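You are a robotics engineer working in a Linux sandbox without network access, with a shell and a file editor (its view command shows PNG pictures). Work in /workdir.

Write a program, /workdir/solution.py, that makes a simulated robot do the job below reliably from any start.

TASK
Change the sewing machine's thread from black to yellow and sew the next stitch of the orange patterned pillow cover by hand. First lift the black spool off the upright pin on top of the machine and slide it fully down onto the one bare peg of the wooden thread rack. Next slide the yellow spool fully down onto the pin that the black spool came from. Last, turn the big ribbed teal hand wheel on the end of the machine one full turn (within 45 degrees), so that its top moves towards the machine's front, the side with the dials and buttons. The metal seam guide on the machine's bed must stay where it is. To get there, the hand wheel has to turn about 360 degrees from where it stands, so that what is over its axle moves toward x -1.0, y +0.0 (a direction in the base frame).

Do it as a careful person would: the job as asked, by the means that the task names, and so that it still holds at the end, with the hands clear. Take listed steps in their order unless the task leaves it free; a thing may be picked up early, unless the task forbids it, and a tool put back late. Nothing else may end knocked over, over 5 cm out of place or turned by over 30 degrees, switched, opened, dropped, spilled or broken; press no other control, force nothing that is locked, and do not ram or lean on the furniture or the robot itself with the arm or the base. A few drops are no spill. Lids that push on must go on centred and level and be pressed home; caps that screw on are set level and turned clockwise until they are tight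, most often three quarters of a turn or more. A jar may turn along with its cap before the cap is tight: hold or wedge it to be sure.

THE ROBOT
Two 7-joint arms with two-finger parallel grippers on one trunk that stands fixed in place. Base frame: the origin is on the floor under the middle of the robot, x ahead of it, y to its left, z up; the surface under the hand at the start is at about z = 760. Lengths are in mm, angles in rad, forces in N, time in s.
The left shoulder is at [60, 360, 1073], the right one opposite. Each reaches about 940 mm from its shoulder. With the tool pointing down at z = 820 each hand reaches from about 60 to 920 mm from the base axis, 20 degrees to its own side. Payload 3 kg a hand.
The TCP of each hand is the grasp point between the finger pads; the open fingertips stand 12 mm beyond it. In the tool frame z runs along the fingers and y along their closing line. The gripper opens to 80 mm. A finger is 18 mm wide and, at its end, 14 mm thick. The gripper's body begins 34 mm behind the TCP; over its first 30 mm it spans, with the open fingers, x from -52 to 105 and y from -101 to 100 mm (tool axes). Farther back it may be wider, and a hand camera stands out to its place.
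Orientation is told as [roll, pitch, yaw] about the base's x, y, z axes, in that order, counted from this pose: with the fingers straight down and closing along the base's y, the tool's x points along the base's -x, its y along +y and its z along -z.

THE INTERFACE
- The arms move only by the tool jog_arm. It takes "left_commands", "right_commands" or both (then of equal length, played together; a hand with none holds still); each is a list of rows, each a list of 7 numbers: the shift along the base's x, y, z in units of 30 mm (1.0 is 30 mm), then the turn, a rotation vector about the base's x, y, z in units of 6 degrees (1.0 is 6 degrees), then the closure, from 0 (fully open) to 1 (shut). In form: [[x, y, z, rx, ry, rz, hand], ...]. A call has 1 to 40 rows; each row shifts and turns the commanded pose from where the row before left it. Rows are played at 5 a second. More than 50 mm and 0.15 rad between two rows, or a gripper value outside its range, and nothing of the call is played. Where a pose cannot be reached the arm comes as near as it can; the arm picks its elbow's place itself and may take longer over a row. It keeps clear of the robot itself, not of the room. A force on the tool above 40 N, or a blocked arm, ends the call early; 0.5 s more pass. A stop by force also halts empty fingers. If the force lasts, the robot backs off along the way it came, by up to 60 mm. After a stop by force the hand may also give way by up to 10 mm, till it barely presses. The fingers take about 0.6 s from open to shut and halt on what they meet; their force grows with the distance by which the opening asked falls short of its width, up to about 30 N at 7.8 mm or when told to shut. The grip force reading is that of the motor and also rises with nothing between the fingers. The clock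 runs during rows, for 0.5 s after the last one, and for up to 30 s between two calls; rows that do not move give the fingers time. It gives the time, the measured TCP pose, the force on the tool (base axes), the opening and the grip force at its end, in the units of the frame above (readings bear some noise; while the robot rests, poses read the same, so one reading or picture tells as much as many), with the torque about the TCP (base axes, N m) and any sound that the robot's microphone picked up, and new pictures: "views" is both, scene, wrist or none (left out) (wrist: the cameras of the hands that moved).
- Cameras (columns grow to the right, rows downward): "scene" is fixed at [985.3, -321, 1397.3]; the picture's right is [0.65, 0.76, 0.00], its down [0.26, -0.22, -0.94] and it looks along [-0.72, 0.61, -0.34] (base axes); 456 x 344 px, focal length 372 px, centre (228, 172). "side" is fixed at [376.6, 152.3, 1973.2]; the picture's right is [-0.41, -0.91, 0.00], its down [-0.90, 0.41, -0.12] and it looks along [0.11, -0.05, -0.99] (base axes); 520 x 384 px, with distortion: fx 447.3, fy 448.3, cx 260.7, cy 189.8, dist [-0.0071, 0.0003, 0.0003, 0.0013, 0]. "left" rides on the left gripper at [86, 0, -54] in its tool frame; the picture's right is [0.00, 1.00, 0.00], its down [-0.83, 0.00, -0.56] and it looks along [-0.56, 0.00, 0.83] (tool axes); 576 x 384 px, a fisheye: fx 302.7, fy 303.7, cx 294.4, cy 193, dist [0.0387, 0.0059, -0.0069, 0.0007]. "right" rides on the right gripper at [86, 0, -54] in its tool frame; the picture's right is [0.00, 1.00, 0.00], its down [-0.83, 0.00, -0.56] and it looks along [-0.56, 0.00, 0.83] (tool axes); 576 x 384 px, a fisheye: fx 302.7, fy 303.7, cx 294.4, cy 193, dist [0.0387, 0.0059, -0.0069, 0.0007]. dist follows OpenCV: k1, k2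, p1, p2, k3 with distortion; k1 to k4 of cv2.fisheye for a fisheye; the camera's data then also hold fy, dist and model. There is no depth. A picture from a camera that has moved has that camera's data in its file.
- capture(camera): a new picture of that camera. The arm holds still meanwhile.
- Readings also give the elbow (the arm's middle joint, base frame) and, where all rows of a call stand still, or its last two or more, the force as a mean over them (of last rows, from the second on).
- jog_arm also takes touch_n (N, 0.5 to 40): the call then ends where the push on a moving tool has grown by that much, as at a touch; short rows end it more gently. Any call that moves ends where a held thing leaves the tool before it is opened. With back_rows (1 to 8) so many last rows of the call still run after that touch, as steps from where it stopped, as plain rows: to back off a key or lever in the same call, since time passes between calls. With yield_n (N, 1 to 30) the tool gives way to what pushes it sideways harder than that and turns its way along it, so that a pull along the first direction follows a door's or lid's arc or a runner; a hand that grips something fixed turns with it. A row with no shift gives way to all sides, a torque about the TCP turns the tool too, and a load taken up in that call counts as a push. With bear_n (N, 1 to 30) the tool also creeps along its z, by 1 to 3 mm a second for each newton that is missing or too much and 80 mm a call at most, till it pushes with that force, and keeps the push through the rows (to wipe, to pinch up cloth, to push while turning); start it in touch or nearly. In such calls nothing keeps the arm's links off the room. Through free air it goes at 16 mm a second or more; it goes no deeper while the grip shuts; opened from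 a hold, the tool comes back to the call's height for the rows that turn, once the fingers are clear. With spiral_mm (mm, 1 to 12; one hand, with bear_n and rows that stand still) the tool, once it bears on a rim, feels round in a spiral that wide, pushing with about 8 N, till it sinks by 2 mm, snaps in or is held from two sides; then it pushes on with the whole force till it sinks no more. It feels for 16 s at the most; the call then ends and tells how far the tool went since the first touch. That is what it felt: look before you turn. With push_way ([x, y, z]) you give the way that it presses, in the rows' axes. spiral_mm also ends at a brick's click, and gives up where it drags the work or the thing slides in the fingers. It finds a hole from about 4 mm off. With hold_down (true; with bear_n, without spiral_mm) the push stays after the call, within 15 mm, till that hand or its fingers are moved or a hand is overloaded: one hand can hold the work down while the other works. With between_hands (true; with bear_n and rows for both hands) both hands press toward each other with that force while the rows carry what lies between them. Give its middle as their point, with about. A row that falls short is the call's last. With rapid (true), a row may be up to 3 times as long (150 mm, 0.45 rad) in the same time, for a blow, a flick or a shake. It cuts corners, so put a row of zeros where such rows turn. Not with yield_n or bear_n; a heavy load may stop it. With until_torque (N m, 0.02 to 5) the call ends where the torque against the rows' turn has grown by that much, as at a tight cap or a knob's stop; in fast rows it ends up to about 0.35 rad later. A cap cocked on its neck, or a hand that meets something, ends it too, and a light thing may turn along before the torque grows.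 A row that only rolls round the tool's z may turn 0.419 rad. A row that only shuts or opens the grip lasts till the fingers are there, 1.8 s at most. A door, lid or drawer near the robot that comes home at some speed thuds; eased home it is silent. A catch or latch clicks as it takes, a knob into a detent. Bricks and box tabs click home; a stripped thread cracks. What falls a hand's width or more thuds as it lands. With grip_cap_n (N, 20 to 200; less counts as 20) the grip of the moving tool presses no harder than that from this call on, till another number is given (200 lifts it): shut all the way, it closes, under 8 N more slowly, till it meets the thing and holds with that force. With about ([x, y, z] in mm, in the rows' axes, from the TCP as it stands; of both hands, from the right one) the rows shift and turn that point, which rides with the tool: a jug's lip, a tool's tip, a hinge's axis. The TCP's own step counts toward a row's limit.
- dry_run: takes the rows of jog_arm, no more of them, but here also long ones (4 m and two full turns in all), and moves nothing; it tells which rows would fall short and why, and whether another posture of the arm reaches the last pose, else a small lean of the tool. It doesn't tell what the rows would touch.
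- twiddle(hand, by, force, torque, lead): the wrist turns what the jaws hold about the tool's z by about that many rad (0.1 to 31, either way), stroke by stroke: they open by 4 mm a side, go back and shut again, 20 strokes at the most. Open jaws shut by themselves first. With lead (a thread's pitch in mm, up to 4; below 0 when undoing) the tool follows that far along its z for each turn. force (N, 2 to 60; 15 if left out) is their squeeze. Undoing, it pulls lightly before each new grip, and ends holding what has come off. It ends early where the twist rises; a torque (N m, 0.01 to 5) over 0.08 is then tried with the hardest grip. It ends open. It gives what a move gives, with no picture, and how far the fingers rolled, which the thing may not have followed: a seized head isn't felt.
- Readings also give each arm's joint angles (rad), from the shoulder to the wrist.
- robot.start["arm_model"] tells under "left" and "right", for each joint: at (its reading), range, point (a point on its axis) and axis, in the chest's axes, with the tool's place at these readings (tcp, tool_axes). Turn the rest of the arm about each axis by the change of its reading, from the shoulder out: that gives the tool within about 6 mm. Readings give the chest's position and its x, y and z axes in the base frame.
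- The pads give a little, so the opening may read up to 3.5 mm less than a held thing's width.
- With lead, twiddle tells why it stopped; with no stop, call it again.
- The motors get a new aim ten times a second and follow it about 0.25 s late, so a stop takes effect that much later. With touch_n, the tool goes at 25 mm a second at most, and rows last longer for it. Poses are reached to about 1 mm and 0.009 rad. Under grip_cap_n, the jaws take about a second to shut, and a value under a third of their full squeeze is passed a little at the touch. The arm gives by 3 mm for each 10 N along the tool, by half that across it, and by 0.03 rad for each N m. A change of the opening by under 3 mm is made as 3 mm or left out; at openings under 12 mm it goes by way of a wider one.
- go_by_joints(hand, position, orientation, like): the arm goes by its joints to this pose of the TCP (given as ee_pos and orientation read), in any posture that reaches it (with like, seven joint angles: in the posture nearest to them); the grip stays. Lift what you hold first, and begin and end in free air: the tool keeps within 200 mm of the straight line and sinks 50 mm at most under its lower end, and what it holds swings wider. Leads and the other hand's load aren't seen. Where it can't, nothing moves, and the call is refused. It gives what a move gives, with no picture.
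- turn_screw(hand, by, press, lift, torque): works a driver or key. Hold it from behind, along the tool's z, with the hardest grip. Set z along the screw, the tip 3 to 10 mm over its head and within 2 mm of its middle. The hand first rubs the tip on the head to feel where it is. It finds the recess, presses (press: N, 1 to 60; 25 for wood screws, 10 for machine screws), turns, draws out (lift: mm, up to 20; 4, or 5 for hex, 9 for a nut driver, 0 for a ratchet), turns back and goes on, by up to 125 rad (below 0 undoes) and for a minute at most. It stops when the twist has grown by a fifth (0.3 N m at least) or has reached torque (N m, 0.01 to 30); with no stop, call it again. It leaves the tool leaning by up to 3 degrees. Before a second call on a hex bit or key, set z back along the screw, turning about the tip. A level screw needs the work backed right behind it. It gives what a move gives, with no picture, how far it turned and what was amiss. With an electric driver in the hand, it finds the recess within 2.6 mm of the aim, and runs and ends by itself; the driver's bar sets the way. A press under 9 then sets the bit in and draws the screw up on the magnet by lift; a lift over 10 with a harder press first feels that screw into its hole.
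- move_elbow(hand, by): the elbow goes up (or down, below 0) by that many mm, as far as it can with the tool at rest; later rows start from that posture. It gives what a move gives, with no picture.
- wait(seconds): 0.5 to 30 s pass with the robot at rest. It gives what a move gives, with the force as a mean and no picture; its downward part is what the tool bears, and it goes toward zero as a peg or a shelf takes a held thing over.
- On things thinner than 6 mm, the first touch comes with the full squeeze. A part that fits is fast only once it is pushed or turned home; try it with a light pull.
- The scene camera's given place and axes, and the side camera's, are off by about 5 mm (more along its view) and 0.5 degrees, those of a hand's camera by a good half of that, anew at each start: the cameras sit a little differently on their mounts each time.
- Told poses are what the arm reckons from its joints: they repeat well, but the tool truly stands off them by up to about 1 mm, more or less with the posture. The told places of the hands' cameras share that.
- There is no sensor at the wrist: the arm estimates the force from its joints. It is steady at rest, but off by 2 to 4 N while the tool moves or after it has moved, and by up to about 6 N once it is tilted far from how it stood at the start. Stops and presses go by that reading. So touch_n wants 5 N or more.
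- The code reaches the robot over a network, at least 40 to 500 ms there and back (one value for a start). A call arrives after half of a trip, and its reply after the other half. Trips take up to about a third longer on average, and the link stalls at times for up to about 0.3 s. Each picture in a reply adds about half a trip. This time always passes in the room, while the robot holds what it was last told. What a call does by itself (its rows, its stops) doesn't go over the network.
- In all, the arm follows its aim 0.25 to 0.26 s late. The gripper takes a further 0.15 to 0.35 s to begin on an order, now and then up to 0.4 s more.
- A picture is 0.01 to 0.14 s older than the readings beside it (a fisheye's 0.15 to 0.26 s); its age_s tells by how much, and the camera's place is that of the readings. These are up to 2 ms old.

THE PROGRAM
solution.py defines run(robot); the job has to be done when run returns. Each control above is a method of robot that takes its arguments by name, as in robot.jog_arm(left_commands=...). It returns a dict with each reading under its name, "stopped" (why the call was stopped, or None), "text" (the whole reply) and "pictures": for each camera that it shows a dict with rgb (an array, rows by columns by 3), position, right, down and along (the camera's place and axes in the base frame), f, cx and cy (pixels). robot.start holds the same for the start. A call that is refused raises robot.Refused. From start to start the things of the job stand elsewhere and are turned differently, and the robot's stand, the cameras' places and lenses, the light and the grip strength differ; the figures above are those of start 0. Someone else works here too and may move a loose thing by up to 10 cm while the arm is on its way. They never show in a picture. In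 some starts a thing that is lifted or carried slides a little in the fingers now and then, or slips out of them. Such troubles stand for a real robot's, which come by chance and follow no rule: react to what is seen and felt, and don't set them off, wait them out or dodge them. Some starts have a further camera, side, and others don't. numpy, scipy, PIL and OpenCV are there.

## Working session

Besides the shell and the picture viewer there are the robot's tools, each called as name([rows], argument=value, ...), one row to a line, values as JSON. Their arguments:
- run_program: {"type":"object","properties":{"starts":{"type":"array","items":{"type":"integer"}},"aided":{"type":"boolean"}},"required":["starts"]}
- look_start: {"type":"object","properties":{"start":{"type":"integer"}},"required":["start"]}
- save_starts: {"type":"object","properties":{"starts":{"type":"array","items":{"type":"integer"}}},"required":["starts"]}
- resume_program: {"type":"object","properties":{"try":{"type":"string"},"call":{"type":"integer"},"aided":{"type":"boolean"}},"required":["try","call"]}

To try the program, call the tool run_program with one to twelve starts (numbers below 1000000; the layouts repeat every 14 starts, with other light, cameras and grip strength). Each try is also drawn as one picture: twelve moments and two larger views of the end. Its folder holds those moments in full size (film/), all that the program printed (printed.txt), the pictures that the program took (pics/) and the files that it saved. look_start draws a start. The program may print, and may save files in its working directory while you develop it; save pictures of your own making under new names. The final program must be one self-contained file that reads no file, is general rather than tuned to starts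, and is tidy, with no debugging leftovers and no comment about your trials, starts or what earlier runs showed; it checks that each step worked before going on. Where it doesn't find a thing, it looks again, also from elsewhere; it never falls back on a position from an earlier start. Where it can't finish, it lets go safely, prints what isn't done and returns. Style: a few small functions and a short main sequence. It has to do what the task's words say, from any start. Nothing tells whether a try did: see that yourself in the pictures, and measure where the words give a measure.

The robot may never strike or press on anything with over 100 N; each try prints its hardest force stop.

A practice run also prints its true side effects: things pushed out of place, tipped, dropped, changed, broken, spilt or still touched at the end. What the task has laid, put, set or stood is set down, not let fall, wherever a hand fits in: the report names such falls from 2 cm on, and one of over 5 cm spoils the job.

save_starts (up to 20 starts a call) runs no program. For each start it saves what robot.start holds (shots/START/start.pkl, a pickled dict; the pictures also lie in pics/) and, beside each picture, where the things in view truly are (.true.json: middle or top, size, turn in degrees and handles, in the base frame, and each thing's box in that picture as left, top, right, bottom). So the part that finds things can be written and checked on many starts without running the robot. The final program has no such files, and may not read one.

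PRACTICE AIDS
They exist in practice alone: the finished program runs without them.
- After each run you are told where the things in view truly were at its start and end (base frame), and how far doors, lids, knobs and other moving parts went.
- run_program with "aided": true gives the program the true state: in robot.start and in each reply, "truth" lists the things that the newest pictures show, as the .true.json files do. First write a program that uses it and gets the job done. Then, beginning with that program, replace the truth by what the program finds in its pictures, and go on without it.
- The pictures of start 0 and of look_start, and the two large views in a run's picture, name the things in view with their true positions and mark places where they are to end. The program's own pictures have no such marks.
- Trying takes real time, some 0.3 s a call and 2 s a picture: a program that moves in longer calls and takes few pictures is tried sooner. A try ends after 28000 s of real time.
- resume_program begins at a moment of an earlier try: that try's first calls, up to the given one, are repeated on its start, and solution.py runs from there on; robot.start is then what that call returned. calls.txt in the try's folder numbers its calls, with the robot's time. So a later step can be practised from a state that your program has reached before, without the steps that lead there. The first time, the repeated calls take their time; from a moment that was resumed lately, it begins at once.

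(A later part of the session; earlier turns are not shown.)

View /workdir/view/ends019.png

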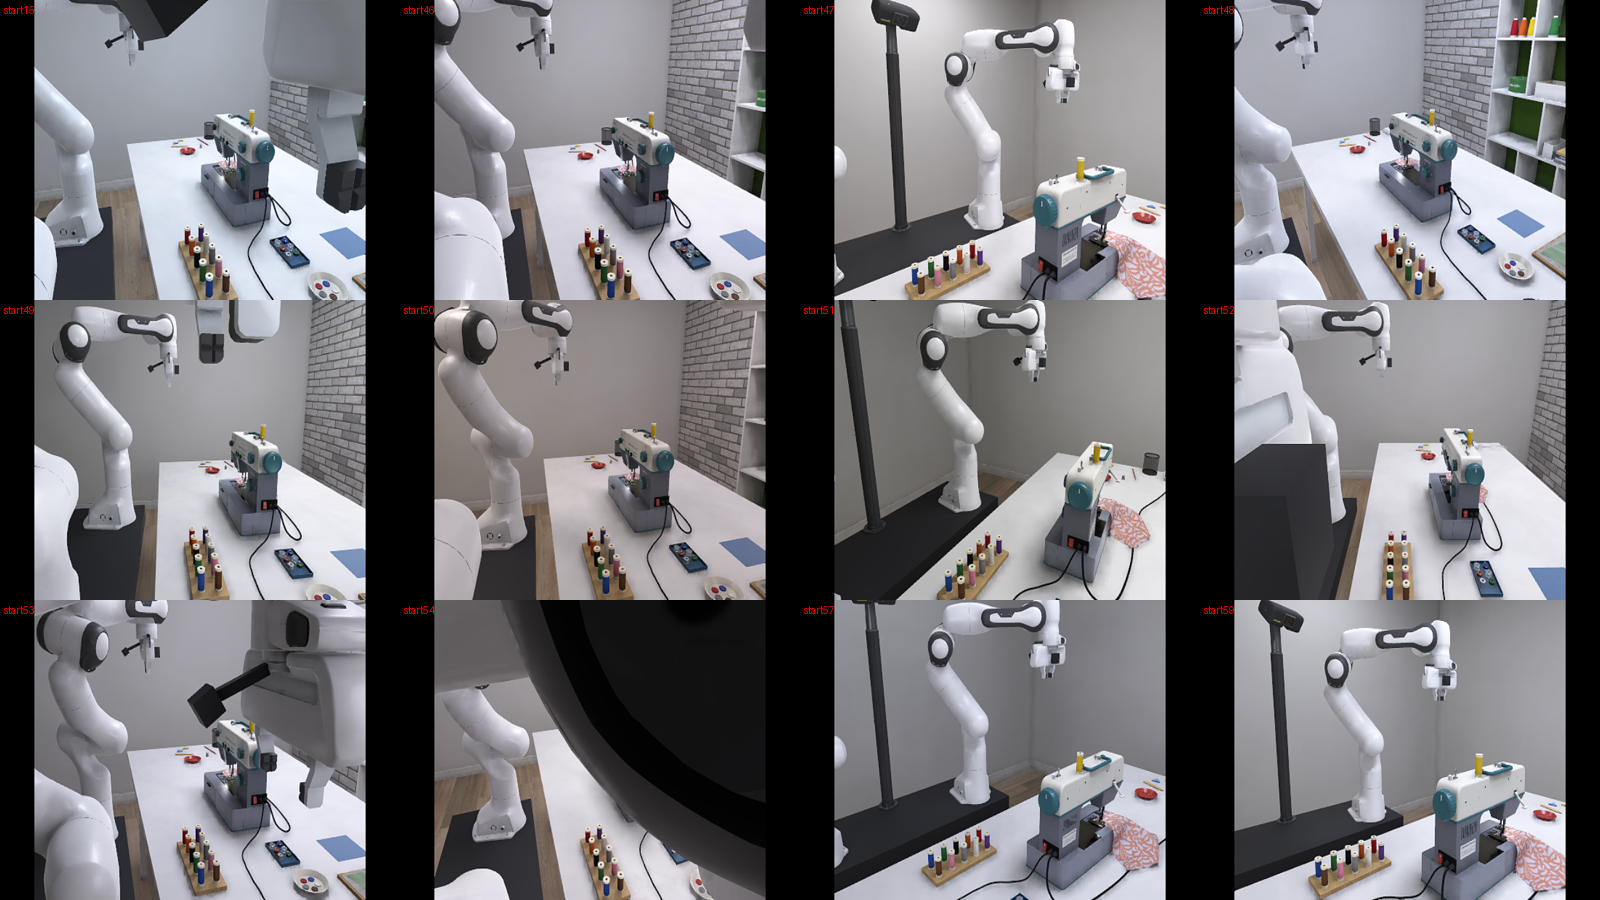

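```bash
cd /workdir && md5sum solution.py && wc -l solution.py && python3 -c "import ast;ast.parse(open('solution.py').read());print('parses')" && (grep -nE "open\(|pickle|imread|imwrite|np\.load|truth" solution.py || echo "no file access, no truth use")
```

```text
d53a85648d134714ba677231a2ce0a70  solution.py
1110 solution.py
parses
no file access, no truth use
```

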